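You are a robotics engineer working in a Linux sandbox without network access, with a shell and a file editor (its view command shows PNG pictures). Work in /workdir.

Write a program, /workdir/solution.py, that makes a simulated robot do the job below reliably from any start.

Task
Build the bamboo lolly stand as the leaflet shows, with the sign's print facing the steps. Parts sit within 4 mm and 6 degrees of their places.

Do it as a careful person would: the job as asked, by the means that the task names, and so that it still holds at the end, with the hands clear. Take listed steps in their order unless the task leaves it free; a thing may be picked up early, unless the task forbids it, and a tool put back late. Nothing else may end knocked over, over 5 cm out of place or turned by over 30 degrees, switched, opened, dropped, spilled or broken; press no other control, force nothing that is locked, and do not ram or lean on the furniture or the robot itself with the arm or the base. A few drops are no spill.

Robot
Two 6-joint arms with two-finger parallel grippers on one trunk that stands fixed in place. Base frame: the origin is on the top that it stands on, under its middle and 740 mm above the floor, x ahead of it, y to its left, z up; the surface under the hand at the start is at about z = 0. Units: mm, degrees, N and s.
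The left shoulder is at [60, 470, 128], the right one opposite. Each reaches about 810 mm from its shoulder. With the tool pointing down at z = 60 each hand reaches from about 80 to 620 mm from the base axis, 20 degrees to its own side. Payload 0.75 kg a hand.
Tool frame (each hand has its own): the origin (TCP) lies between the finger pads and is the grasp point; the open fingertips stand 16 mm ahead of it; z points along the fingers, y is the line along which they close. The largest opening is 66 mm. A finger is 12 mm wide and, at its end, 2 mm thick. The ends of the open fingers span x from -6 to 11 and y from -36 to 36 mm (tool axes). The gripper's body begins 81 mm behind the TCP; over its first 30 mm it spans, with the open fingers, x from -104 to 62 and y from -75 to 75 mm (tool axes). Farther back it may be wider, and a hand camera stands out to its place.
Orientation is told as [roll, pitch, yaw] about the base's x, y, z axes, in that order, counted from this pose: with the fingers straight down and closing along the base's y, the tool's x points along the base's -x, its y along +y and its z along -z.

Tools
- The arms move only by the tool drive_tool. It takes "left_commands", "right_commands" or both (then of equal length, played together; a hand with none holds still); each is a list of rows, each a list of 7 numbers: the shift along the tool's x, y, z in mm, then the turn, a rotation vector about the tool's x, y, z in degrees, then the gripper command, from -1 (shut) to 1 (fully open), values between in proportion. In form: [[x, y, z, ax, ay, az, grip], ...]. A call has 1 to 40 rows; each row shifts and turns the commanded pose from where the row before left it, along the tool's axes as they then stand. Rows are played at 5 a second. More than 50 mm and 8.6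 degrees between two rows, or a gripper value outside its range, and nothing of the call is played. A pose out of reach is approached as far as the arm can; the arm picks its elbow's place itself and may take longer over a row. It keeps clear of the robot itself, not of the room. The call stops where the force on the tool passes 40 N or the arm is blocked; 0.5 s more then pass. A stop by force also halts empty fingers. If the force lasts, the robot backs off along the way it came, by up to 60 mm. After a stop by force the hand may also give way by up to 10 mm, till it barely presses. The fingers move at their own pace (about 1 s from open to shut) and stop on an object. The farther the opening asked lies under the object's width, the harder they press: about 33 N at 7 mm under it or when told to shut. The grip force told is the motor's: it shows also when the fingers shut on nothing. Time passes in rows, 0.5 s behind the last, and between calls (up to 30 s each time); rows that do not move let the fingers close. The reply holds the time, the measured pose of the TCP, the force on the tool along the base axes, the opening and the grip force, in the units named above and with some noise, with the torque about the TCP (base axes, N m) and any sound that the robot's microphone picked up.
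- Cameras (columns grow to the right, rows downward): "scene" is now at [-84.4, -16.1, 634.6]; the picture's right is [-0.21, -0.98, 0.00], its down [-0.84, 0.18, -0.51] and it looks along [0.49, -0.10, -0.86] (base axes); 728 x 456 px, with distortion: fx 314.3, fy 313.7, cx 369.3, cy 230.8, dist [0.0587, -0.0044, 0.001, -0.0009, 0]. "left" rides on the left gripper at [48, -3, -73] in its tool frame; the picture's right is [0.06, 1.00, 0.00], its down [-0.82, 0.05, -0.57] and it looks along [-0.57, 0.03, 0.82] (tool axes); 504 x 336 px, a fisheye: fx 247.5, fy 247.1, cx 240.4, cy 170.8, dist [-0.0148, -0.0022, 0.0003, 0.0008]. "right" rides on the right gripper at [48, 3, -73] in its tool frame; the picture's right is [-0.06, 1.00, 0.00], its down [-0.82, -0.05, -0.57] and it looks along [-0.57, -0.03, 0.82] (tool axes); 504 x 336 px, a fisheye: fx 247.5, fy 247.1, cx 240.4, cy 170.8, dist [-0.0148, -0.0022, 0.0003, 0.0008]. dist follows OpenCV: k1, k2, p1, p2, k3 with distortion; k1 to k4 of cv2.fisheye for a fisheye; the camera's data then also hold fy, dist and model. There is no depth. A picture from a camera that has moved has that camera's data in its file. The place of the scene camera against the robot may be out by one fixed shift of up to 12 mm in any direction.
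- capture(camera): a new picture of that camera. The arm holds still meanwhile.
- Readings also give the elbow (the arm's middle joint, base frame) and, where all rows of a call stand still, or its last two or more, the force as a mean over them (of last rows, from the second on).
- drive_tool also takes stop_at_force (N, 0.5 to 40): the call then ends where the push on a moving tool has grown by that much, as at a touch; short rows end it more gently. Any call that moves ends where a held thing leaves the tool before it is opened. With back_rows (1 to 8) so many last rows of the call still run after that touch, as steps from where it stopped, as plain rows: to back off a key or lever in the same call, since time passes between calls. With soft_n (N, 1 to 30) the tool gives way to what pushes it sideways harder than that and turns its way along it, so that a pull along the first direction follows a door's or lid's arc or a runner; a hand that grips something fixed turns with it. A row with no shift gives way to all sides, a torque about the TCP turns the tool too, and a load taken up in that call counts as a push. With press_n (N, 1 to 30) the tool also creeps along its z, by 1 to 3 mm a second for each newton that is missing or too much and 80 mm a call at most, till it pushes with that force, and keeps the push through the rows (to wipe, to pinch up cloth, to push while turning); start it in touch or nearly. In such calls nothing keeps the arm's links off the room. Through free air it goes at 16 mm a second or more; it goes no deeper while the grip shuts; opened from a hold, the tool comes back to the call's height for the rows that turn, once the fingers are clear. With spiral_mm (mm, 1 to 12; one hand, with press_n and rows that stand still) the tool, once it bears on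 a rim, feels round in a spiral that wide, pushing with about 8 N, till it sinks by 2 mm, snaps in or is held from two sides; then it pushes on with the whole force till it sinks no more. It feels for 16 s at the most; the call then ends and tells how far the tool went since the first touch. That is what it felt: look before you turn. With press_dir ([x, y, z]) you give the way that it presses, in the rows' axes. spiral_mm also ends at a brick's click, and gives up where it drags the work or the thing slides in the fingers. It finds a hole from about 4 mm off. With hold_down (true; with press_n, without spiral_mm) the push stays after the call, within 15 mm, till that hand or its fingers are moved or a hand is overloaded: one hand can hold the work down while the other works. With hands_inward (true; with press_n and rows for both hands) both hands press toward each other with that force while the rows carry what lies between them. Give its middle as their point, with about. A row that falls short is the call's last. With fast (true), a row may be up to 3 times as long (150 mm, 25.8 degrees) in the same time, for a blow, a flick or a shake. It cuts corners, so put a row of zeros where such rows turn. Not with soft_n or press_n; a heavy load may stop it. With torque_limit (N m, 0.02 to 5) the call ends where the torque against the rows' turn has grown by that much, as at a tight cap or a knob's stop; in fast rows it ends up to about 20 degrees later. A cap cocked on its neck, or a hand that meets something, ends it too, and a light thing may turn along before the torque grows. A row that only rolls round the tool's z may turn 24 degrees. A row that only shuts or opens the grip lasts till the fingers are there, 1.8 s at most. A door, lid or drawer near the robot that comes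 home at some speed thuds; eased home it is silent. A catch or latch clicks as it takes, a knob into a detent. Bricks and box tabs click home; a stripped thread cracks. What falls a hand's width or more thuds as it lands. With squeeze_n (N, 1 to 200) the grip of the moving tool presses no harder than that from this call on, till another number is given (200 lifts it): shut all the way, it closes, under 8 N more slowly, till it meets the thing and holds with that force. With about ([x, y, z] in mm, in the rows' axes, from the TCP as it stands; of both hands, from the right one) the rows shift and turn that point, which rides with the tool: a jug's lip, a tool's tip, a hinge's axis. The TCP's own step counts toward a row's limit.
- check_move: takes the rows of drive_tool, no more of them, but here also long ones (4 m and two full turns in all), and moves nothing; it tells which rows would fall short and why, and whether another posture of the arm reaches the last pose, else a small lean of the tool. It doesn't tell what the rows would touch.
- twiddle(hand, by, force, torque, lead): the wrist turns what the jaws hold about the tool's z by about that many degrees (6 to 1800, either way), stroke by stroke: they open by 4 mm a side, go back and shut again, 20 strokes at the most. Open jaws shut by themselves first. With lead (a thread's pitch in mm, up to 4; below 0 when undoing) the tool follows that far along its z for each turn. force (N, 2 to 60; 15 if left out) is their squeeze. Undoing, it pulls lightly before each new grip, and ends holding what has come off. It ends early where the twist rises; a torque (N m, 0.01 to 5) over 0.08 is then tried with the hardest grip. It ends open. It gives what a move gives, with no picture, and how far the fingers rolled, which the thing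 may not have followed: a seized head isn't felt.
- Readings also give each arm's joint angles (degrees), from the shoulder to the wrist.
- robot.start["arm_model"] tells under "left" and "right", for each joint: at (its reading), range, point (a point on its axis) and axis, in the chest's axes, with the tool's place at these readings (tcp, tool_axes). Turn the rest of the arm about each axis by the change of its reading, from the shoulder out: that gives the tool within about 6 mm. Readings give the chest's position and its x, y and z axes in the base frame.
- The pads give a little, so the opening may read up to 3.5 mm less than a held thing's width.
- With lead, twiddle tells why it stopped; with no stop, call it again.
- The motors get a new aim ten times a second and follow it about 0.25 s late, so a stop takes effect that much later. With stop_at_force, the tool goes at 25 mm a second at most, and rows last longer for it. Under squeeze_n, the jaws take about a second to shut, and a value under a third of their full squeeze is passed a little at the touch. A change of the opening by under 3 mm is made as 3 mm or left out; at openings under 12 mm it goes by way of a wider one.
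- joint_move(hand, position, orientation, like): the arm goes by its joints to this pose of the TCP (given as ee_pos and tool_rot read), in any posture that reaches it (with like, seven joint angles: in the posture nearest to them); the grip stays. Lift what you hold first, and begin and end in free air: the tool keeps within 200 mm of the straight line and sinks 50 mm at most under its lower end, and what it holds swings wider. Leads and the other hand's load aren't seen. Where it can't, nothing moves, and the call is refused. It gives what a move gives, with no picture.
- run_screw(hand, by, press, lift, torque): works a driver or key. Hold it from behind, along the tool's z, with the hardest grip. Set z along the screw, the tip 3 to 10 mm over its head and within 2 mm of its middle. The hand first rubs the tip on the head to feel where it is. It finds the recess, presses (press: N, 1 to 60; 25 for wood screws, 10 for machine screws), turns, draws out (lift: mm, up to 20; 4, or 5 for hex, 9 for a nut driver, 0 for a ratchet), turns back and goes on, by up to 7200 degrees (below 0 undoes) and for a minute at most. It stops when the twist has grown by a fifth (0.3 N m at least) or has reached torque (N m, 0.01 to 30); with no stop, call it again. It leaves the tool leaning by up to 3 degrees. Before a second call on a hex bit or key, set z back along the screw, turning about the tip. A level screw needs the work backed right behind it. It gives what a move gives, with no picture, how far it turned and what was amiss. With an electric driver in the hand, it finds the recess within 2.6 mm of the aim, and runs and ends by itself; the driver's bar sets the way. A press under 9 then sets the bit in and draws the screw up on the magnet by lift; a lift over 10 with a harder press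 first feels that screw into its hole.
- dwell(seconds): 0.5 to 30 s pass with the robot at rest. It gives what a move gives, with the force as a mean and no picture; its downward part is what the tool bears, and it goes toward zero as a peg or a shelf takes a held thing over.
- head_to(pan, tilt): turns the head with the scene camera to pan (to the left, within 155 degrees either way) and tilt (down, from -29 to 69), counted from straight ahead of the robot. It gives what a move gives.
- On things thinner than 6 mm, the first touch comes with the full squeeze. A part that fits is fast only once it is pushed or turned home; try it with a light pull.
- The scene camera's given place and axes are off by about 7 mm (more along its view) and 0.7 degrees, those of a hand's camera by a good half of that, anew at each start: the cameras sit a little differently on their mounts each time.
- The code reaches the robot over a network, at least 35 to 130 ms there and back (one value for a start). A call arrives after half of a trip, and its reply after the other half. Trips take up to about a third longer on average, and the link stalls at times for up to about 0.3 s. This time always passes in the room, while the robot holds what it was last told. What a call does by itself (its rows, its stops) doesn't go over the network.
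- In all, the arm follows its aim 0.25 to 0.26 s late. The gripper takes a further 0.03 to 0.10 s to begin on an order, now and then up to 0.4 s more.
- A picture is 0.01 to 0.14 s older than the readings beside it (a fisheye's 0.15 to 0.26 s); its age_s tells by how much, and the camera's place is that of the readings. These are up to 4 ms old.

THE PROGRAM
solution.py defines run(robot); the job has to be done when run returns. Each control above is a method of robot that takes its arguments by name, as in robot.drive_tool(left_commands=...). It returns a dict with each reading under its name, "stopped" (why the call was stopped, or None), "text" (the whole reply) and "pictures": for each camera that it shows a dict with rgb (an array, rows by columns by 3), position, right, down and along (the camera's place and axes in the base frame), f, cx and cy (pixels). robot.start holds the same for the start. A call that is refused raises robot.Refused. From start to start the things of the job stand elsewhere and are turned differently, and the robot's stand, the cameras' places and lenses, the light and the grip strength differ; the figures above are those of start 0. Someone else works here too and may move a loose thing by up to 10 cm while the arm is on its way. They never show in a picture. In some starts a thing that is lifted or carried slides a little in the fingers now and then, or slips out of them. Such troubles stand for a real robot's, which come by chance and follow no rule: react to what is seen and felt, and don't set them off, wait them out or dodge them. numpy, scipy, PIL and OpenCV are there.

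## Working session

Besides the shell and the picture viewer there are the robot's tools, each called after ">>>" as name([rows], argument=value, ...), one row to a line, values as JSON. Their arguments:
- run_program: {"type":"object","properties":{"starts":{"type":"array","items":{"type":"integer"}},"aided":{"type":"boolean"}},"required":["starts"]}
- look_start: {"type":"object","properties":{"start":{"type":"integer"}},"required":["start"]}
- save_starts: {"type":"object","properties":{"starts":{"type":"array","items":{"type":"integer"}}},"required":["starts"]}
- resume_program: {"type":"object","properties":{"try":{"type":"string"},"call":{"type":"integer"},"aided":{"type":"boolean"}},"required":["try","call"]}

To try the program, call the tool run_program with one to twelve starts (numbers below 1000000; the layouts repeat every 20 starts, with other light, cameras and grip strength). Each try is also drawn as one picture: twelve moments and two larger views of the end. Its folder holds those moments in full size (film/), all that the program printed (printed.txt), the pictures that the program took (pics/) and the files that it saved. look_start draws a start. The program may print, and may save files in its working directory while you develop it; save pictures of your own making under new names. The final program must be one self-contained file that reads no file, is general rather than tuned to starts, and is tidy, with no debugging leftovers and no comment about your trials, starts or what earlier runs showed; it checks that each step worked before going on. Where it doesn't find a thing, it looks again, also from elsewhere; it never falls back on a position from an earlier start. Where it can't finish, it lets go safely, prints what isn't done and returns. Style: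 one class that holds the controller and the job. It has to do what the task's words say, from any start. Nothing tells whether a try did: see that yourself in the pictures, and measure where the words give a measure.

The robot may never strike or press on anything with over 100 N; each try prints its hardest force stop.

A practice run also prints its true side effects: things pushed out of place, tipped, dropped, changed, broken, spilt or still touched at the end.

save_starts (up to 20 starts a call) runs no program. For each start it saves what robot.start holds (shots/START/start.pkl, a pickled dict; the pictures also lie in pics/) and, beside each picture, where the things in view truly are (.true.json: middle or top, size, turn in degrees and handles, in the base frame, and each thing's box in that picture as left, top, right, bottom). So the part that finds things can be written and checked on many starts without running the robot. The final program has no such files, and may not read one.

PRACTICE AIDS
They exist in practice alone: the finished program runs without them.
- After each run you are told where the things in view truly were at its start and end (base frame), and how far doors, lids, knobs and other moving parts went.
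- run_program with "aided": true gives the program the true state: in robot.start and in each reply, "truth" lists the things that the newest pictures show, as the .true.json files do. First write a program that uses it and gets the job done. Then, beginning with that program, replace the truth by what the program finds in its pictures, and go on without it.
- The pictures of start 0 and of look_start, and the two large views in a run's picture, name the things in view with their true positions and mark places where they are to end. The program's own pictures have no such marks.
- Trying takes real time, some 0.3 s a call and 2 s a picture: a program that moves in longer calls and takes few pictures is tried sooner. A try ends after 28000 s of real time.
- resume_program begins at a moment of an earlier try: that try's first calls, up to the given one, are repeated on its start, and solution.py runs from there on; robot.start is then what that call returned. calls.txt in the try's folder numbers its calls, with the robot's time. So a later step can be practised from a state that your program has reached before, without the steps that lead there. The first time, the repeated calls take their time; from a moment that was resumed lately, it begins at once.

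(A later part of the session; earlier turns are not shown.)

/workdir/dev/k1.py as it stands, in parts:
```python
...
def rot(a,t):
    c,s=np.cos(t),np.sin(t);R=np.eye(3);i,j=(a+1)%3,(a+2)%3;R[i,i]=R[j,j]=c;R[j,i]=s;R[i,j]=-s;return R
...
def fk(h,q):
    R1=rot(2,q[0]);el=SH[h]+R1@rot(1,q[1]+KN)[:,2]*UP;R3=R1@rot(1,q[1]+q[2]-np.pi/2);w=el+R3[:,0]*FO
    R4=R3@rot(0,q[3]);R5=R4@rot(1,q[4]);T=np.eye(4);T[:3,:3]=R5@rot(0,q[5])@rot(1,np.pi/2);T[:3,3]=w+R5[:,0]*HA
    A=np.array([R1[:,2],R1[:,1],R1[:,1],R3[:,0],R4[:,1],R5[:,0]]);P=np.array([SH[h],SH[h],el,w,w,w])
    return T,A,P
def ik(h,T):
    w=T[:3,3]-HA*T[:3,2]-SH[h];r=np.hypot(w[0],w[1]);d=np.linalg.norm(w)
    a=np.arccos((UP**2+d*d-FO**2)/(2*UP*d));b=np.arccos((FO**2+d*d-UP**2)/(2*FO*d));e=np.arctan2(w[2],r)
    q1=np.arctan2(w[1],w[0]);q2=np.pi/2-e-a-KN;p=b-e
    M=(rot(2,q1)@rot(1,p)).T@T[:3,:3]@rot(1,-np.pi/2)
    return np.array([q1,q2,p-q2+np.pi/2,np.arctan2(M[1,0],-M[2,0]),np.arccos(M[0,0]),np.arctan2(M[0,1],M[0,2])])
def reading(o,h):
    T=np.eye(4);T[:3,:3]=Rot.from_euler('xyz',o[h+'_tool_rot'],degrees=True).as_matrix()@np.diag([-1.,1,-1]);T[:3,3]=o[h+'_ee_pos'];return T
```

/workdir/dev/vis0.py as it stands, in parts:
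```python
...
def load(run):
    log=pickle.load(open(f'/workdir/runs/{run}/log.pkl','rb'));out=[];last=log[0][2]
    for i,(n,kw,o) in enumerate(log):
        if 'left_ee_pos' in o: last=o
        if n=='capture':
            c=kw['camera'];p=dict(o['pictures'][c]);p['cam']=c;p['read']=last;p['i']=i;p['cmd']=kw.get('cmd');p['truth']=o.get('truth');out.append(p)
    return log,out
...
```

```bash
cd /workdir && head -12 runs/005_start0/printed.txt; python - <<'E'
import sys;sys.path.insert(0,'dev')
from k1 import *
log=pickle.load(open('runs/005_start0/log.pkl','rb'))
for i,(n,kw,o) in enumerate(log[:55]):
    if n!='drive_tool':continue
    h='left' if 'left_commands' in kw else 'right'
    T=reading(o,h);q=ik(h,T);qc=ik(h,kw['cmd'][h]);_,A,P=fk(h,q)
    tau=np.cross(A,T[:3,3]-P)@o[h+'_force']/1000+A@o[h+'_wrist_torque']
    print(i,o['clock'],'cmd',np.degrees(qc)[:3].round(2),'q',np.degrees(q).round(2),'lag',np.degrees(qc-q).round(2),'tau',tau.round(2))
E
```

```text
right cmd [ 300. -350.  300.] [0 0 0] got [302.7, -348.6, 297.5] [-0.2, 0.7, 0.1] [6.9, 4.4, 5.7] None w 65.9 t 1.8
left cmd [260.  30. 200.] [  0   0 -60] got [259.5, 31.9, 204.0] [0.4, -0.2, -59.8] [-3.4, 6.3, -0.9] None w 65.9 t 5.7
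left cmd [260.  30. 120.] [  0   0 -60] got [261.2, 30.3, 129.6] [0.2, -1.1, -59.7] [1.2, -1.9, 2.3] None w 65.9 t 6.9
joint 0 step 0.25 read-cmd [-0.17, -0.14, -0.08, -0.01, 0.24, 0.27, 0.28, 0.06, 0.22, 0.25, 0.28, 0.18, -0.06, -0.06, -0.07, -0.01]
joint 1 step 0.6 read-cmd [-0.9, -0.89, -0.87, -0.8, -0.21, 0.43, 1.01, 1.52, 1.83, 1.98, 1.84, 1.74, 1.08, 0.38, -0.17, -0.58]
joint 2 step 0.4 read-cmd [-0.65, -0.27, -0.66, -0.57, -0.18, 0.22, -0.02, -0.12, 0.23, 0.34, 0.26, 0.05, -0.17, -0.39, -0.48, -0.51]
joint 3 step 0.4 read-cmd [-0.55, -0.54, -0.43, -0.52, -0.12, -0.32, 0.08, -0.22, -0.14, -0.46, -0.05, -0.06, -0.53, -0.45, -0.54, -0.43]
joint 4 step 0.4 read-cmd [-0.27, -0.3, -0.26, -0.25, 0.13, 0.36, 0.61, 0.5, 0.2, 0.44, 0.74, 0.08, 0.13, 0.27, -0.15, 0.11]
joint 5 step 0.4 read-cmd [0.01, -0.11, -0.31, -0.41, -0.01, 0.09, 0.3, 0.29, 0.28, 0.39, 0.18, 0.38, -0.01, -0.01, -0.01, -0.1]
left cmd [260.  30. 220.] [  0   0 -60] got [259.4, 29.6, 219.1] [0.3, 0.2, -60.2] [-5.2, 10.9, -5.7] None w 65.9 t 106.4
left cmd [305.1 234.9 220.6]  got [306.2, 230.6, 215.7] [0.9, 1.9, 0.6] [6.5, -7.2, 3.8] None w 65.9 t 108.8
left cmd [305.3 234.9 130.5]  got [307.3, 233.5, 137.4] [-0.4, 1.0, 1.3] [1.3, -1.2, 4.2] None w 40.0 t 110.8
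1 1.8 cmd [ 26.57 -15.75  92.89] q [ 26.48 -14.83  92.53   0.14 103.02  26.41] lag [ 0.09 -0.92  0.36 -0.14 -0.16  0.16] tau [ 0.21  0.06 -2.53  0.11 -1.38  0.02]
3 5.7 cmd [-65.56  25.9   58.77] q [-65.69  25.37  58.86   0.42  95.61  -5.85] lag [ 0.13  0.53 -0.09 -0.42 -0.28  0.29] tau [-0.21  0.09  1.68 -0.12  1.62 -0.02]
4 6.9 cmd [-65.56  26.58  73.  ] q [-65.54  25.53  72.87   0.32  80.53  -5.89] lag [-0.02  1.06  0.13 -0.32 -0.11  0.34] tau [ 0.13 -0.95 -1.07  0.12 -0.29  0.02]
5 7.9 cmd [-65.81  26.58  73.  ] q [-65.64  25.78  73.2    0.28  80.24  -5.88] lag [-0.17  0.8  -0.21 -0.28  0.18  0.33] tau [ 0.51 -0.72  0.49  0.2   0.63 -0.02]
6 8.9 cmd [-66.06  26.58  73.  ] q [-65.91  25.85  73.21   0.37  80.28  -5.87] lag [-0.14  0.73 -0.21 -0.37  0.14  0.32] tau [ 0.32 -0.44  0.59  0.12  0.59 -0.03]
7 9.9 cmd [-66.31  26.58  73.  ] q [-66.22  25.91  73.25   0.36  80.28  -5.78] lag [-0.08  0.68 -0.26 -0.36  0.14  0.23] tau [-0.12 -0.34  0.54 -0.14  0.6  -0.01]
8 10.9 cmd [-66.56  26.58  73.  ] q [-66.55  25.95  73.15   0.36  80.34  -5.91] lag [-0.01  0.64 -0.15 -0.36  0.08  0.35] tau [0.21 0.13 1.19 0.05 0.88 0.02]
9 11.9 cmd [-66.31  26.58  73.  ] q [-66.55  25.95  73.16   0.36  80.32  -5.91] lag [ 0.24  0.63 -0.16 -0.36  0.1   0.35] tau [-0.27  0.16  1.36 -0.17  0.93 -0.02]
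10 13.0 cmd [-66.06  26.58  73.  ] q [-66.32  25.94  73.17   0.36  80.33  -5.68] lag [ 0.27  0.65 -0.17 -0.36  0.09  0.13] tau [-0.21 -0.15  0.83 -0.13  0.67 -0.05]
11 14.0 cmd [-65.81  26.58  73.  ] q [-66.09  26.    73.16   0.36  80.27  -5.45] lag [ 0.28  0.59 -0.16 -0.36  0.15 -0.11] tau [-0.23 -0.13  0.9  -0.14  0.73  0.01]
12 15.0 cmd [-65.56  26.58  73.  ] q [-65.62  26.05  73.05   0.26  80.32  -5.46] lag [ 0.06  0.53 -0.06 -0.26  0.1  -0.09] tau [-0.29  0.06  1.5  -0.18  1.16 -0.01]
13 16.0 cmd [-65.31  26.58  73.  ] q [-65.52  26.09  73.05   0.36  80.29  -5.58] lag [ 0.22  0.5  -0.06 -0.36  0.13  0.03] tau [-0.22 -1.   -0.12 -0.15  0.37 -0.01]
14 17.0 cmd [-65.06  26.58  73.  ] q [-65.31  26.08  73.07   0.36  80.28  -5.57] lag [ 0.25  0.51 -0.08 -0.36  0.14  0.01] tau [-0.26  0.03  1.6  -0.17  1.19  0.05]
15 18.0 cmd [-64.81  26.58  73.  ] q [-65.08  26.06  73.12   0.36  80.25  -5.54] lag [ 0.28  0.53 -0.12 -0.36  0.17 -0.01] tau [ 0.06  0.26  1.42 -0.06  0.93 -0.02]
16 19.1 cmd [-64.56  26.58  73.  ] q [-64.74  26.11  73.12   0.25  80.3   -5.58] lag [ 0.18  0.48 -0.12 -0.25  0.12  0.03] tau [-0.51 -0.5  -0.52 -0.24 -0.05  0.02]
17 20.1 cmd [-64.81  26.58  73.  ] q [-64.75  26.13  73.11   0.25  80.28  -5.79] lag [-0.06  0.45 -0.12 -0.25  0.14  0.23] tau [ 0.15 -0.09  0.06  0.1   0.23  0.04]
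18 21.1 cmd [-65.06  26.58  73.  ] q [-65.    26.12  73.19   0.27  80.01  -5.84] lag [-0.06  0.46 -0.2  -0.27  0.41  0.29] tau [-0.01 -1.34 -1.17  0.02 -0.17  0.01]
19 22.1 cmd [-65.31  26.58  73.  ] q [-65.23  26.15  73.14   0.35  80.24  -5.79] lag [-0.07  0.43 -0.15 -0.35  0.18  0.24] tau [ 0.34  0.34  1.44  0.1   0.85 -0.05]
20 23.1 cmd [-65.56  26.58  73.  ] q [-65.55  26.17  73.12   0.46  80.26  -5.93] lag [-0.01  0.42 -0.12 -0.46  0.16  0.37] tau [0.16 0.14 1.6  0.04 1.08 0.01]
21 24.1 cmd [-65.56  27.18  73.  ] q [-65.54  26.29  73.02   0.34  80.32  -5.5 ] lag [-0.02  0.9  -0.02 -0.34  0.09 -0.06] tau [ 0.09 -1.42 -1.03  0.06 -0.01 -0.03]
22 25.2 cmd [-65.56  27.78  73.  ] q [-65.48  26.9   73.2    0.27  80.23  -5.43] lag [-0.07  0.89 -0.2  -0.27  0.19 -0.13] tau [-0.35 -0.62  0.48 -0.18  0.61  0.01]
23 26.2 cmd [-65.56  28.38  73.  ] q [-65.52  27.52  73.06   0.33  80.26  -5.48] lag [-0.03  0.87 -0.07 -0.33  0.16 -0.08] tau [ 0.22 -0.51  0.27  0.1   0.53  0.  ]
24 27.2 cmd [-65.56  28.98  73.  ] q [-65.52  28.19  73.09   0.35  80.36  -5.48] lag [-0.03  0.8  -0.09 -0.35  0.06 -0.08] tau [ 0.07 -0.45  1.07  0.02  1.24  0.  ]
25 28.2 cmd [-65.56  28.38  73.  ] q [-65.54  28.17  73.12   0.35  80.35  -5.5 ] lag [-0.01  0.21 -0.12 -0.35  0.07 -0.06] tau [0.07 1.18 2.75 0.04 1.5  0.05]
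26 29.2 cmd [-65.56  27.78  73.  ] q [-65.52  28.21  73.02   0.24  80.5   -5.46] lag [-0.04 -0.43 -0.02 -0.24 -0.08 -0.1 ] tau [-0.33  1.19  2.23 -0.08  1.12  0.01]
27 30.3 cmd [-65.56  27.18  73.  ] q [-65.53  28.19  72.99   0.24  80.55  -5.47] lag [-0.03 -1.01  0.   -0.24 -0.13 -0.09] tau [-0.13  1.42  0.81 -0.11 -0.07  0.  ]
28 31.3 cmd [-65.56  26.58  73.  ] q [-65.55  28.1   72.89   0.24  80.74  -5.48] lag [-0.01 -1.52  0.11 -0.24 -0.32 -0.07] tau [-0.06  1.98  1.85  0.02  0.38 -0.01]
29 32.3 cmd [-65.56  25.98  73.  ] q [-65.52  27.81  72.75   0.2   80.56  -5.46] lag [-0.03 -1.83  0.25 -0.2  -0.14 -0.1 ] tau [ 0.43  1.05 -0.89  0.11 -1.26  0.  ]
30 33.3 cmd [-65.56  25.38  73.  ] q [-65.55  27.37  72.75   0.23  80.71  -5.49] lag [-0.   -1.98  0.25 -0.23 -0.29 -0.07] tau [ 0.18  1.55  0.41  0.01 -0.52  0.03]
31 34.3 cmd [-65.56  24.78  73.  ] q [-65.54  26.63  72.75   0.2   80.64  -5.47] lag [-0.02 -1.84  0.24 -0.2  -0.22 -0.09] tau [-0.34  1.09 -0.65 -0.09 -1.04 -0.02]
32 35.3 cmd [-65.56  24.18  73.  ] q [-65.57  25.93  72.56   0.29  80.63  -5.51] lag [ 0.01 -1.74  0.44 -0.29 -0.21 -0.04] tau [-0.48 -0.1  -2.84 -0.13 -2.14  0.03]
33 36.4 cmd [-65.56  24.78  73.  ] q [-65.56  25.86  72.65   0.3   80.51  -5.51] lag [ 0.   -1.08  0.34 -0.3  -0.09 -0.05] tau [-0.12 -0.07 -1.83 -0.1  -1.31 -0.03]
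34 37.4 cmd [-65.56  25.38  73.  ] q [-65.55  25.76  72.84   0.22  80.22  -5.49] lag [-0.   -0.38  0.16 -0.22  0.2  -0.07] tau [-0.15  0.33  0.04 -0.03 -0.23  0.01]
35 38.4 cmd [-65.56  25.98  73.  ] q [-65.56  25.81  72.73   0.3   80.48  -5.51] lag [ 0.01  0.17  0.27 -0.3  -0.06 -0.05] tau [-0.09  0.76  2.4  -0.08  1.44 -0.01]
36 39.4 cmd [-65.56  26.58  73.  ] q [-65.53  26.    72.81   0.18  80.4   -5.46] lag [-0.02  0.58  0.18 -0.18  0.02 -0.09] tau [-0.23 -0.25  0.7  -0.07  0.76  0.02]
37 40.4 cmd [-65.56  26.58  73.4 ] q [-65.56  26.24  72.74   0.24  80.64  -5.5 ] lag [ 0.    0.34  0.65 -0.24 -0.22 -0.06] tau [-0.52 -0.18  0.94 -0.14  0.73  0.05]
38 41.5 cmd [-65.56  26.58  73.8 ] q [-65.53  26.21  73.52   0.21  80.18  -5.46] lag [-0.03  0.37  0.27 -0.21  0.24 -0.09] tau [ 0.14 -1.03 -1.48  0.08 -0.55  0.03]
39 42.5 cmd [-65.56  26.58  74.2 ] q [-65.5   26.24  73.53   0.18  80.44  -5.43] lag [-0.05  0.34  0.66 -0.18 -0.02 -0.12] tau [ 0.21 -0.7   0.04  0.05  0.28 -0.01]
40 43.5 cmd [-65.56  26.58  74.6 ] q [-65.53  26.28  74.03   0.23  80.52  -5.47] lag [-0.02  0.31  0.57 -0.23 -0.1  -0.09] tau [ 0.18 -1.08 -1.42  0.09 -0.51 -0.02]
41 44.5 cmd [-65.56  26.58  74.2 ] q [-65.53  26.31  74.02   0.24  80.4   -5.47] lag [-0.02  0.28  0.18 -0.24  0.02 -0.08] tau [ 0.01 -0.49 -0.39  0.03  0.06  0.  ]
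42 45.5 cmd [-65.56  26.58  73.8 ] q [-65.53  26.31  74.02   0.24  80.4   -5.47] lag [-0.02  0.28 -0.22 -0.24  0.02 -0.08] tau [ 0.06  0.83  2.67 -0.01  1.69 -0.02]
43 46.5 cmd [-65.56  26.58  73.4 ] q [-65.54  26.35  73.37   0.18  80.49  -5.47] lag [-0.01  0.23  0.02 -0.18 -0.07 -0.08] tau [ 0.07  0.74  3.01  0.06  2.03 -0.03]
44 47.5 cmd [-65.56  26.58  73.  ] q [-65.5   26.37  72.87   0.12  80.56  -5.42] lag [-0.05  0.21  0.12 -0.12 -0.14 -0.13] tau [-0.33 -0.11  1.26 -0.19  1.15  0.  ]
45 48.5 cmd [-65.56  26.58  72.6 ] q [-65.52  26.38  72.83   0.13  80.5   -5.44] lag [-0.04  0.2  -0.23 -0.13 -0.08 -0.12] tau [-0.49  1.07  2.84 -0.14  1.92  0.  ]
46 49.6 cmd [-65.56  26.58  72.2 ] q [-65.54  26.37  72.54   0.27  80.42  -5.48] lag [-0.02  0.22 -0.34 -0.27  0.   -0.07] tau [0.26 1.17 2.99 0.08 1.91 0.02]
47 50.6 cmd [-65.56  26.58  71.8 ] q [-65.57  26.36  72.06   0.21  80.5   -5.5 ] lag [ 0.01  0.23 -0.26 -0.21 -0.08 -0.05] tau [0.01 1.2  3.37 0.06 2.12 0.02]
48 51.6 cmd [-65.56  26.58  71.4 ] q [-65.57  26.47  71.45   0.36  80.51  -5.53] lag [ 0.02  0.12 -0.05 -0.36 -0.1  -0.03] tau [ 0.38 -0.26  0.13  0.13  0.39  0.02]
49 52.6 cmd [-65.56  26.58  71.8 ] q [-65.58  26.39  71.62   0.38  80.21  -5.55] lag [ 0.03  0.19  0.17 -0.38  0.21 -0.01] tau [ 0.04 -1.33 -2.1   0.04 -0.94  0.01]
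50 53.6 cmd [-65.56  26.58  72.2 ] q [-65.55  26.45  71.81   0.26  80.16  -5.5 ] lag [-0.    0.14  0.39 -0.26  0.26 -0.06] tau [-0.01 -0.98 -1.35  0.04 -0.69 -0.05]
51 54.6 cmd [-65.56  26.58  72.6 ] q [-65.56  26.44  72.12   0.29  80.57  -5.51] lag [ 0.01  0.15  0.48 -0.29 -0.15 -0.05] tau [ 0.16 -0.43  0.03  0.05  0.11  0.01]
52 55.6 cmd [-65.56  26.58  73.  ] q [-65.56  26.46  72.48   0.27  80.38  -5.5 ] lag [ 0.    0.12  0.51 -0.27  0.04 -0.05] tau [ 0.05 -1.37 -1.97 -0.01 -0.79 -0.03]
53 56.7 cmd [-65.56  26.58  73.  ] q [-65.56  26.4   72.6    0.15  80.51  -5.49] lag [ 0.01  0.18  0.4  -0.55 -0.09 -0.07] tau [ 0.33 -0.09  0.7   0.19  0.48 -0.  ]
54 57.7 cmd [-65.56  26.58  73.  ] q [-65.6   26.49  72.47  -0.26  80.61  -5.56] lag [ 0.04  0.09  0.52 -0.54 -0.19  0.  ] tau [ 0.01  0.21  0.08  0.04 -0.03 -0.01]
```

```bash
cd /workdir/dev && cat > e5.py <<'E'
import time
def pose_(p,r):
    T=np.eye(4);T[:3,:3]=Rot.from_euler('xyz',r,degrees=True).as_matrix()@np.diag([-1.,1,-1]);T[:3,3]=p;return T
class C:
    def __init__(s,r):
        s.r=r;s.last=r.start;s.log=[];s.cmd={}
        s.band=np.radians([[.2,.8,.45,.1,.2,.15],[-.2,-1.7,-.3,-.1,-.2,-.15]])
    def q(s,h): return ik(h,reading(s.last,h))
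    def sync(s,h,p,r):
        s.last=s.r.joint_move(hand=h,position=list(p),orientation=list(r));s.cmd[h]=pose_(p,r)
        print('sync',h,p,r,s.last[h+'_ee_pos'],s.last[h+'_tool_rot'],s.last['clock'],s.last['text'].split('\n')[-2:])
    def play(s,h,aims):
        rows=[]
        for q in aims:
            T=fk(h,q)[0];D=np.linalg.inv(s.cmd[h])@T;s.cmd[h]=T
            rows.append(list(D[:3,3])+list(Rot.from_matrix(D[:3,:3]).as_rotvec(degrees=True))+[1])
        q0=s.q(h);s.last=s.r.drive_tool(**{h+'_commands':rows})
        if s.last['stopped']:print(s.last['stopped'])
        s.log.append((h,q0,np.array(aims),s.q(h),s.last['clock']))
    def move(s,h,T,relax,hold,learn=.5):
        q0=s.q(h);q1=ik(h,T);d=q1-q0;n=int(np.ceil(np.linalg.norm(T[:3,3]-fk(h,q0)[0][:3,3])/12))
        k=np.clip(abs(d)/np.radians(.08),0,1);lead=np.where(d>0,s.band[0],s.band[1])*k
        aims=[q0+d*(i+1)/n+lead for i in range(n)]+[q1+lead]*hold+[q1]*relax
        s.play(h,aims);e=q1-s.q(h)
        for j in range(6):
            if k[j]==1: s.band[0 if d[j]>0 else 1,j]+=learn*e[j]
        M=reading(s.last,h);tip=np.array([0,0,60,1.]);u=(M@tip-T@tip)[:3]
        return rot(2,-q1[0])@u
def run(robot):
    c=C(robot);rng=np.random.default_rng(0)
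    c.sync('right',[250,-420,300],[0,0,0])
    try:
      for p,r in(([260,30,120],[0,0,-60]),([330,300,150],[0,0,0]),([380,-60,130],[0,-30,-50])):
        h='left';c.sync(h,np.array(p)+[0,0,50.],r)
        for relax,hold in((1,2),(0,0),(1,4)):
            print('relax',relax,'hold',hold)
            for cyc in range(4):
                P=np.array(p)+np.r_[rng.uniform(-5,5,2),0];E=[c.move(h,pose_(P+[0,0,40],r),relax,hold)]
                P=P+np.r_[rng.uniform(-2,2,2),0]
                for z in(10,10,10,6,2,-2,-6): E.append(c.move(h,pose_(P+[0,0,z],r),relax,hold))
                print('  ',' | '.join('%4.1f %4.1f %4.1f'%tuple(e) for e in E))
            print('  band',np.degrees(c.band).round(2).tolist())
    finally: pickle.dump(c.log,open('log.pkl','wb'))
E
cat k1.py e5.py > ../solution.py
```

```text
(no output)
```

>>> run_program(starts=[0], aided=true)

```text
start 0: the program crashed; ended at 318 s after 213 calls; force stops 0; side effects: none; picture: runs/007_start0/film.png
truly, at the start (base frame, mm): lolly stand base middle [321.0, -57.0, 12.0], turned 93.0 degrees; stepped side middle [307.0, 331.0, 57.0], turned -90.0 degrees; bamboo pole middle [414.0, 330.0, 80.0], turned -90.0 degrees; stepped side middle [306.0, 231.0, 57.0], turned -90.0 degrees; bamboo pole middle [413.0, 230.0, 80.0], turned -90.0 degrees; slotted rail middle [273.0, -396.0, 23.0], turned -79.0 degrees; slotted rail middle [334.0, -384.0, 23.0], turned -79.0 degrees; slotted rail middle [394.0, -372.0, 23.0], turned -79.0 degrees; price sign middle [452.0, -360.0, 48.0], turned -79.0 degrees; pole board middle [341.0, 280.0, 8.0], turned -90.0 degrees; lolly stand leaflet middle [616.0, -10.0, 133.0], turned -90.0 degrees; rail board middle [359.0, -379.0, 12.0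], turned -79.0 degrees
truly, at the end (base frame, mm): lolly stand base middle [321.0, -57.0, 12.0], turned 93.0 degrees; stepped side middle [307.0, 331.0, 57.0], turned -90.0 degrees; bamboo pole middle [414.0, 330.0, 80.0], turned -90.0 degrees; stepped side middle [306.0, 231.0, 57.0], turned -90.0 degrees; bamboo pole middle [413.0, 230.0, 80.0], turned -90.0 degrees; slotted rail middle [273.0, -396.0, 23.0], turned -79.0 degrees; slotted rail middle [334.0, -384.0, 23.0], turned -79.0 degrees; slotted rail middle [394.0, -372.0, 23.0], turned -79.0 degrees; price sign middle [452.0, -360.0, 48.0], turned -79.0 degrees; lolly stand leaflet middle [616.0, -10.0, 133.0], turned -90.0 degrees; rail board middle [359.0, -379.0, 12.0], turned -79.0 degrees; pole board middle [341.0, 280.0, 8.0], turned -90.0 degrees
0.0  0.1 |  0.8 -0.1 -0.8
    0.5 -0.1  3.2 | -0.6  0.5 -0.6 |  0.6  0.4  0.7 |  0.2  0.4  0.0 | -0.6  0.3  0.7 | -0.0  0.2 -1.7 | -0.5  0.3 -1.3 | -0.3 -0.0 -0.2
   -0.5  0.2  0.4 | -0.1  0.4  0.8 | -0.0  0.2  0.4 | -0.2  0.2  0.4 |  0.6  0.5  0.9 |  0.5  0.5  1.4 |  0.1  0.4  0.3 |  0.3  0.5 -0.3
  band [[-0.01, -0.2, 0.49, 0.06, -0.01, 0.02], [-0.26, -1.69, -0.83, -0.08, -0.59, -0.28]]
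relax 1 hold 4
    1.3 -1.1 -0.6 | -1.6 -0.8 -2.3 | -0.8  0.9 -1.2 | -0.1  0.6  0.5 | -0.1 -0.4 -1.4 | -0.0  0.1  0.4 | -0.2  0.2 -0.7 | -0.1  0.4  0.8
   -0.1 -0.5  0.4 |  0.3 -0.7  0.1 | -0.1 -0.5 -0.3 | -0.3 -0.0 -0.9 | -1.0  0.1  0.4 | -0.3  0.2 -0.5 |  0.2  0.3 -0.6 | -0.2 -0.2 -2.0
   -0.4 -0.4 -0.1 | -0.8 -0.6 -0.1 |  0.3  0.6 -0.5 | -0.6  0.9 -0.3 | -0.2 -0.1  0.1 | -0.2  0.4  0.1 | -0.7 -0.0 -0.6 |  0.9 -0.2  1.1
   -1.1 -0.4 -0.2 |  0.8 -0.4 -0.5 | -0.4  0.4 -1.6 |  0.3 -0.5 -0.1 |  1.9  0.1 -0.2 | -0.9  0.3 -2.2 |  0.1 -0.0 -0.5 |  0.4 -0.2  0.3
  band [[0.08, -0.32, 0.14, 0.1, -0.17, 0.15], [-0.17, -1.84, -0.83, -0.16, -0.19, -0.23]]
sync left [380. -60. 180.] [0, -30, -50] [379.4, -56.1, 169.2] [-0.2, -28.4, -49.3] 293.6 ['chest axes: [[1.0, 0.0, 0.0], [0.0, 1.0, 0.0], [0.0, 0.0, 1.0]]', 'head pan, tilt: [-12.0, 59.6]']
relax 1 hold 2
   -2.1  0.0 -14.0 | -0.9  0.0 -6.6 | -1.9 -1.1 -4.8 | -0.9  0.1 -3.8 | -1.5 -0.4 -4.4 | -0.8 -0.1 -3.4 |  0.4  1.0 -2.5 | -0.8  1.0 -1.7
   -0.0 -0.7 -4.0 | -0.6  0.9 -4.8 | -0.2  1.1 -4.6 |  0.3 -1.2 -1.8 | -0.4 -0.5 -2.9 |  0.1  0.7 -1.8 | -1.3  0.2 -4.8 | -1.7 -0.1 -6.2
Traceback (most recent call last):
  File "solution.py", line 58, in run
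    P=np.array(p)+np.r_[rng.uniform(-5,5,2),0];E=[c.move(h,pose_(P+[0,0,40],r),relax,hold)]
                                                  ~~~~~~^^^^^^^^^^^^^^^^^^^^^^^^^^^^^^^^^^
  File "solution.py", line 44, in move
    s.play(h,aims);e=q1-s.q(h)
    ~~~~~~^^^^^^^^
  File "solution.py", line 37, in play
    q0=s.q(h);s.last=s.r.drive_tool(**{h+'_commands':rows})
                     ~~~~~~~~~~~~~~^^^^^^^^^^^^^^^^^^^^^^^^
Refused: row 1 steps farther than a row can; nothing moved
```

```bash
cd /workdir; cat runs/007_start0/printed.txt | cut -c1-160 | head -45
```

```text
sync right [250, -420, 300] [0, 0, 0] [252.5, -417.6, 296.5] [-0.4, 1.1, 0.1] 1.5 ['chest axes: [[1.0, 0.0, 0.0], [0.0, 1.0, 0.0], [0.0, 0.0, 1.0]]', 'head pan,
sync left [260.  30. 170.] [0, 0, -60] [261.2, 30.7, 168.4] [0.2, 0.6, -59.3] 2.9 ['chest axes: [[1.0, 0.0, 0.0], [0.0, 1.0, 0.0], [0.0, 0.0, 1.0]]', 'head pan,
relax 1 hold 2
   -2.7 -0.4 -10.5 | -0.7  0.4 -2.9 | -2.5 -0.5 -3.3 | -1.5  1.6 -3.9 | -1.7  0.6 -4.3 | -1.0  0.4 -3.6 |  0.0 -0.2 -1.7 | -1.4  0.2 -3.5
   -2.8  0.9 -3.9 | -1.8 -0.0 -6.0 | -1.5 -0.0 -2.5 | -0.0  0.2 -2.3 | -0.5 -0.1 -1.7 | -0.1  0.3 -1.3 |  0.2  0.3 -2.8 |  0.1 -0.2 -1.2
    0.9 -0.2 -1.7 | -0.8  0.7 -2.3 |  0.6  0.4 -0.6 | -1.1  0.3 -2.9 | -1.4 -0.3 -1.6 | -0.4 -0.2 -2.3 | -1.7 -0.2 -3.8 |  0.5  0.7 -0.4
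   -0.5 -1.4 -2.2 | -0.4  0.7 -2.8 |  0.5 -0.3 -1.6 | -0.8 -0.3 -4.7 |  2.1 -0.2 -0.5 | -0.4  0.2 -2.1 | -0.0  0.7 -2.7 | -1.7  0.8 -3.9
  band [[0.16, -0.36, -0.46, 0.1, 0.18, 0.12], [-0.16, -4.14, -1.05, -0.21, -0.03, -0.16]]
relax 0 hold 0
    1.9  0.4 14.0 |  2.3  1.5  5.0 |  1.5  0.5  0.2 |  0.8 -0.3  0.0 |  0.4 -0.2  1.1 | -0.2 -0.1 -0.5 | -0.2  0.1 -1.4 | -1.8  0.1 -2.1
    0.3  0.1  7.6 |  1.6 -0.2  2.2 |  0.3 -0.1  0.1 | -1.5 -0.3 -2.8 |  0.6  0.3  3.3 | -0.8  0.2  0.7 | -1.0  0.2 -0.6 | -0.4 -0.5  0.5
    0.5 -0.2  0.8 |  0.9 -0.1  1.2 |  0.5 -0.2 -2.6 | -1.5 -0.2 -0.8 |  0.5 -0.1  1.0 |  0.4 -0.3 -0.4 | -0.7 -0.0 -0.2 |  0.1  0.3 -0.5
    0.8 -1.2  1.1 |  0.8 -0.4  0.6 | -0.1 -0.1 -0.5 | -0.3  0.1  2.0 |  0.2  0.2  0.6 |  0.2  0.2  1.1 |  0.4  0.2 -0.5 |  0.0  0.8  1.4
  band [[0.16, -0.22, 0.35, 0.21, 0.04, 0.05], [-0.19, -2.53, -0.88, -0.06, -0.45, -0.26]]
relax 1 hold 4
   -0.1  0.8 -2.6 | -0.7 -0.2 -2.8 | -1.5  1.5 -3.2 | -1.1 -0.1 -3.4 | -2.2  0.4 -3.8 |  0.2  0.0 -1.8 | -0.4  0.6 -1.8 |  0.4  0.1 -2.1
   -0.0  0.0 -0.7 | -0.7  0.8 -3.7 | -0.2 -0.1 -2.1 | -0.5  0.9 -2.5 | -0.9 -0.1 -3.1 | -0.7  0.1 -1.6 | -0.9  0.5 -2.2 | -0.4  0.2 -2.2
   -1.1 -0.0 -4.7 | -1.5  0.7 -1.0 | -2.1  0.4 -1.0 | -1.7 -0.1 -1.1 | -0.0  1.0 -1.5 | -0.7  0.3 -1.9 | -0.3  0.5 -3.3 | -1.8  0.4 -6.0
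    0.2  0.9 -0.8 | -0.6  0.1 -1.3 | -1.7  0.1 -1.0 | -0.7 -0.3 -1.2 | -0.8  0.7 -1.7 | -0.1 -0.2 -2.3 | -1.5  0.2 -1.6 | -2.6 -0.2 -2.6
  band [[0.14, -1.37, -1.68, 0.13, -0.01, 0.14], [-0.15, -3.08, -1.21, -0.13, 0.67, -0.32]]
sync left [330. 300. 200.] [0, 0, 0] [332.5, 296.4, 191.3] [0.7, 1.2, -0.5] 148.8 ['chest axes: [[1.0, 0.0001, 0.0], [-0.0001, 1.0, 0.0], [0.0, 0.0, 1.0]]', 'he
relax 1 hold 2
    0.2 -0.4  1.5 | -1.2 -0.5  1.2 | -0.6  0.0 -0.5 | -0.1 -0.4 -1.0 | -0.6  0.2 -0.7 | -0.3  0.2  0.8 |  0.1 -1.1  2.4 |  1.0 -0.9  1.4
    0.5  0.4  1.0 |  1.2  0.1  0.1 |  0.9  0.2  1.2 | -0.3  0.4 -1.0 |  1.1  0.1  0.5 |  0.4  0.4  0.3 |  0.8 -0.1  1.8 |  0.9  0.4  1.3
   -0.6  0.2  0.9 | -0.0 -0.2  0.0 |  0.3 -0.2  0.0 | -0.4 -0.2 -0.8 |  0.4  0.6  0.9 | -0.7 -1.0  0.4 | -0.3 -0.4  0.7 | -0.9 -0.3  1.0
   -0.4  0.3 -0.9 |  0.5 -0.0  0.9 | -0.3 -0.2  0.1 |  0.2 -0.1 -0.5 | -0.5  0.6 -0.2 |  0.3  0.2  1.1 |  0.4 -0.2  1.4 |  0.2  0.2  0.5
  band [[0.25, -0.54, -0.89, 0.11, 0.22, 0.15], [-0.12, -2.75, -1.5, 0.0, -0.08, -0.15]]
relax 0 hold 0
    2.6  1.1  8.9 |  5.0 -0.3  8.2 |  2.4 -0.5  4.2 |  0.8  0.6  1.8 |  1.8  0.7  1.2 |  1.0  0.7  0.6 |  0.9  0.5  0.8 |  1.1  0.6  0.3
    1.3  0.3  4.1 | -0.8  1.5 -0.8 |  0.3  0.6 -0.1 | -0.3 -0.2  0.0 | -0.3 -0.3  0.2 |  0.4 -0.0 -0.1 | -0.0  0.0  0.1 |  0.8 -0.1 -0.8
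    0.5 -0.1  3.2 | -0.6  0.5 -0.6 |  0.6  0.4  0.7 |  0.2  0.4  0.0 | -0.6  0.3  0.7 | -0.0  0.2 -1.7 | -0.5  0.3 -1.3 | -0.3 -0.0 -0.2
   -0.5  0.2  0.4 | -0.1  0.4  0.8 | -0.0  0.2  0.4 | -0.2  0.2  0.4 |  0.6  0.5  0.9 |  0.5  0.5  1.4 |  0.1  0.4  0.3 |  0.3  0.5 -0.3
  band [[-0.01, -0.2, 0.49, 0.06, -0.01, 0.02], [-0.26, -1.69, -0.83, -0.08, -0.59, -0.28]]
relax 1 hold 4
    1.3 -1.1 -0.6 | -1.6 -0.8 -2.3 | -0.8  0.9 -1.2 | -0.1  0.6  0.5 | -0.1 -0.4 -1.4 | -0.0  0.1  0.4 | -0.2  0.2 -0.7 | -0.1  0.4  0.8
   -0.1 -0.5  0.4 |  0.3 -0.7  0.1 | -0.1 -0.5 -0.3 | -0.3 -0.0 -0.9 | -1.0  0.1  0.4 | -0.3  0.2 -0.5 |  0.2  0.3 -0.6 | -0.2 -0.2 -2.0
   -0.4 -0.4 -0.1 | -0.8 -0.6 -0.1 |  0.3  0.6 -0.5 | -0.6  0.9 -0.3 | -0.2 -0.1  0.1 | -0.2  0.4  0.1 | -0.7 -0.0 -0.6 |  0.9 -0.2  1.1
   -1.1 -0.4 -0.2 |  0.8 -0.4 -0.5 | -0.4  0.4 -1.6 |  0.3 -0.5 -0.1 |  1.9  0.1 -0.2 | -0.9  0.3 -2.2 |  0.1 -0.0 -0.5 |  0.4 -0.2  0.3
  band [[0.08, -0.32, 0.14, 0.1, -0.17, 0.15], [-0.17, -1.84, -0.83, -0.16, -0.19, -0.23]]
sync left [380. -60. 180.] [0, -30, -50] [379.4, -56.1, 169.2] [-0.2, -28.4, -49.3] 293.6 ['chest axes: [[1.0, 0.0, 0.0], [0.0, 1.0, 0.0], [0.0, 0.0, 1.0]]', 'h
relax 1 hold 2
   -2.1  0.0 -14.0 | -0.9  0.0 -6.6 | -1.9 -1.1 -4.8 | -0.9  0.1 -3.8 | -1.5 -0.4 -4.4 | -0.8 -0.1 -3.4 |  0.4  1.0 -2.5 | -0.8  1.0 -1.7
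   -0.0 -0.7 -4.0 | -0.6  0.9 -4.8 | -0.2  1.1 -4.6 |  0.3 -1.2 -1.8 | -0.4 -0.5 -2.9 |  0.1  0.7 -1.8 | -1.3  0.2 -4.8 | -1.7 -0.1 -6.2
Traceback (most recent call last):
```

```bash
cd /workdir/dev && sed -n '1,/^def run/p' e5.py | head -n -1 > e5c.py && cat > e6.py <<'E'
def glide(c,h,q1):
    q0=ik(h,c.cmd[h]);n=int(np.ceil(abs(np.degrees(q1-q0)).sum()/5))
    A=[q0+(q1-q0)*(i+1)/n for i in range(n)]
    for k in range(0,n,40): c.play(h,A[k:k+40])
def run(robot):
    c=C(robot);rng=np.random.default_rng(0);out=[]
    c.sync('right',[250,-420,300],[0,0,0]);c.sync('left',[250,420,300],[0,0,0])
    try:
      for h in('left','right'):
        sg=1 if h=='left' else -1
        for p,r in(([250,420,230],[0,0,0]),([260,30,150],[0,0,-60]),([200,170,150],[0,0,-100]),([400,300,260],[0,0,30]),([380,-60,170],[0,-30,-50]),([300,30,220],[25,0,-60]),([330,-90,150],[0,-50,-60]),([250,420,300],[0,0,0])):
            q=ik(h,pose_(np.array(p)*[1,sg,1],np.array(r)*[sg,1,sg]));glide(c,h,q)
            s=rng.choice([-1,1],6);s[2]=-s[1]
            for k in(1,-1,1):
                t=q+np.radians(2.5)*s*k;glide(c,h,t);a=c.q(h);c.play(h,[t]);b=c.q(h)
                out.append((h,t,s*k,a,b));print(h,s*k,np.degrees(t-a).round(2),np.degrees(b-a).round(2))
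    finally: pickle.dump(out,open('log.pkl','wb'))
E
cat k1.py e5c.py e6.py > ../solution.py
```

```text
(no output)
```

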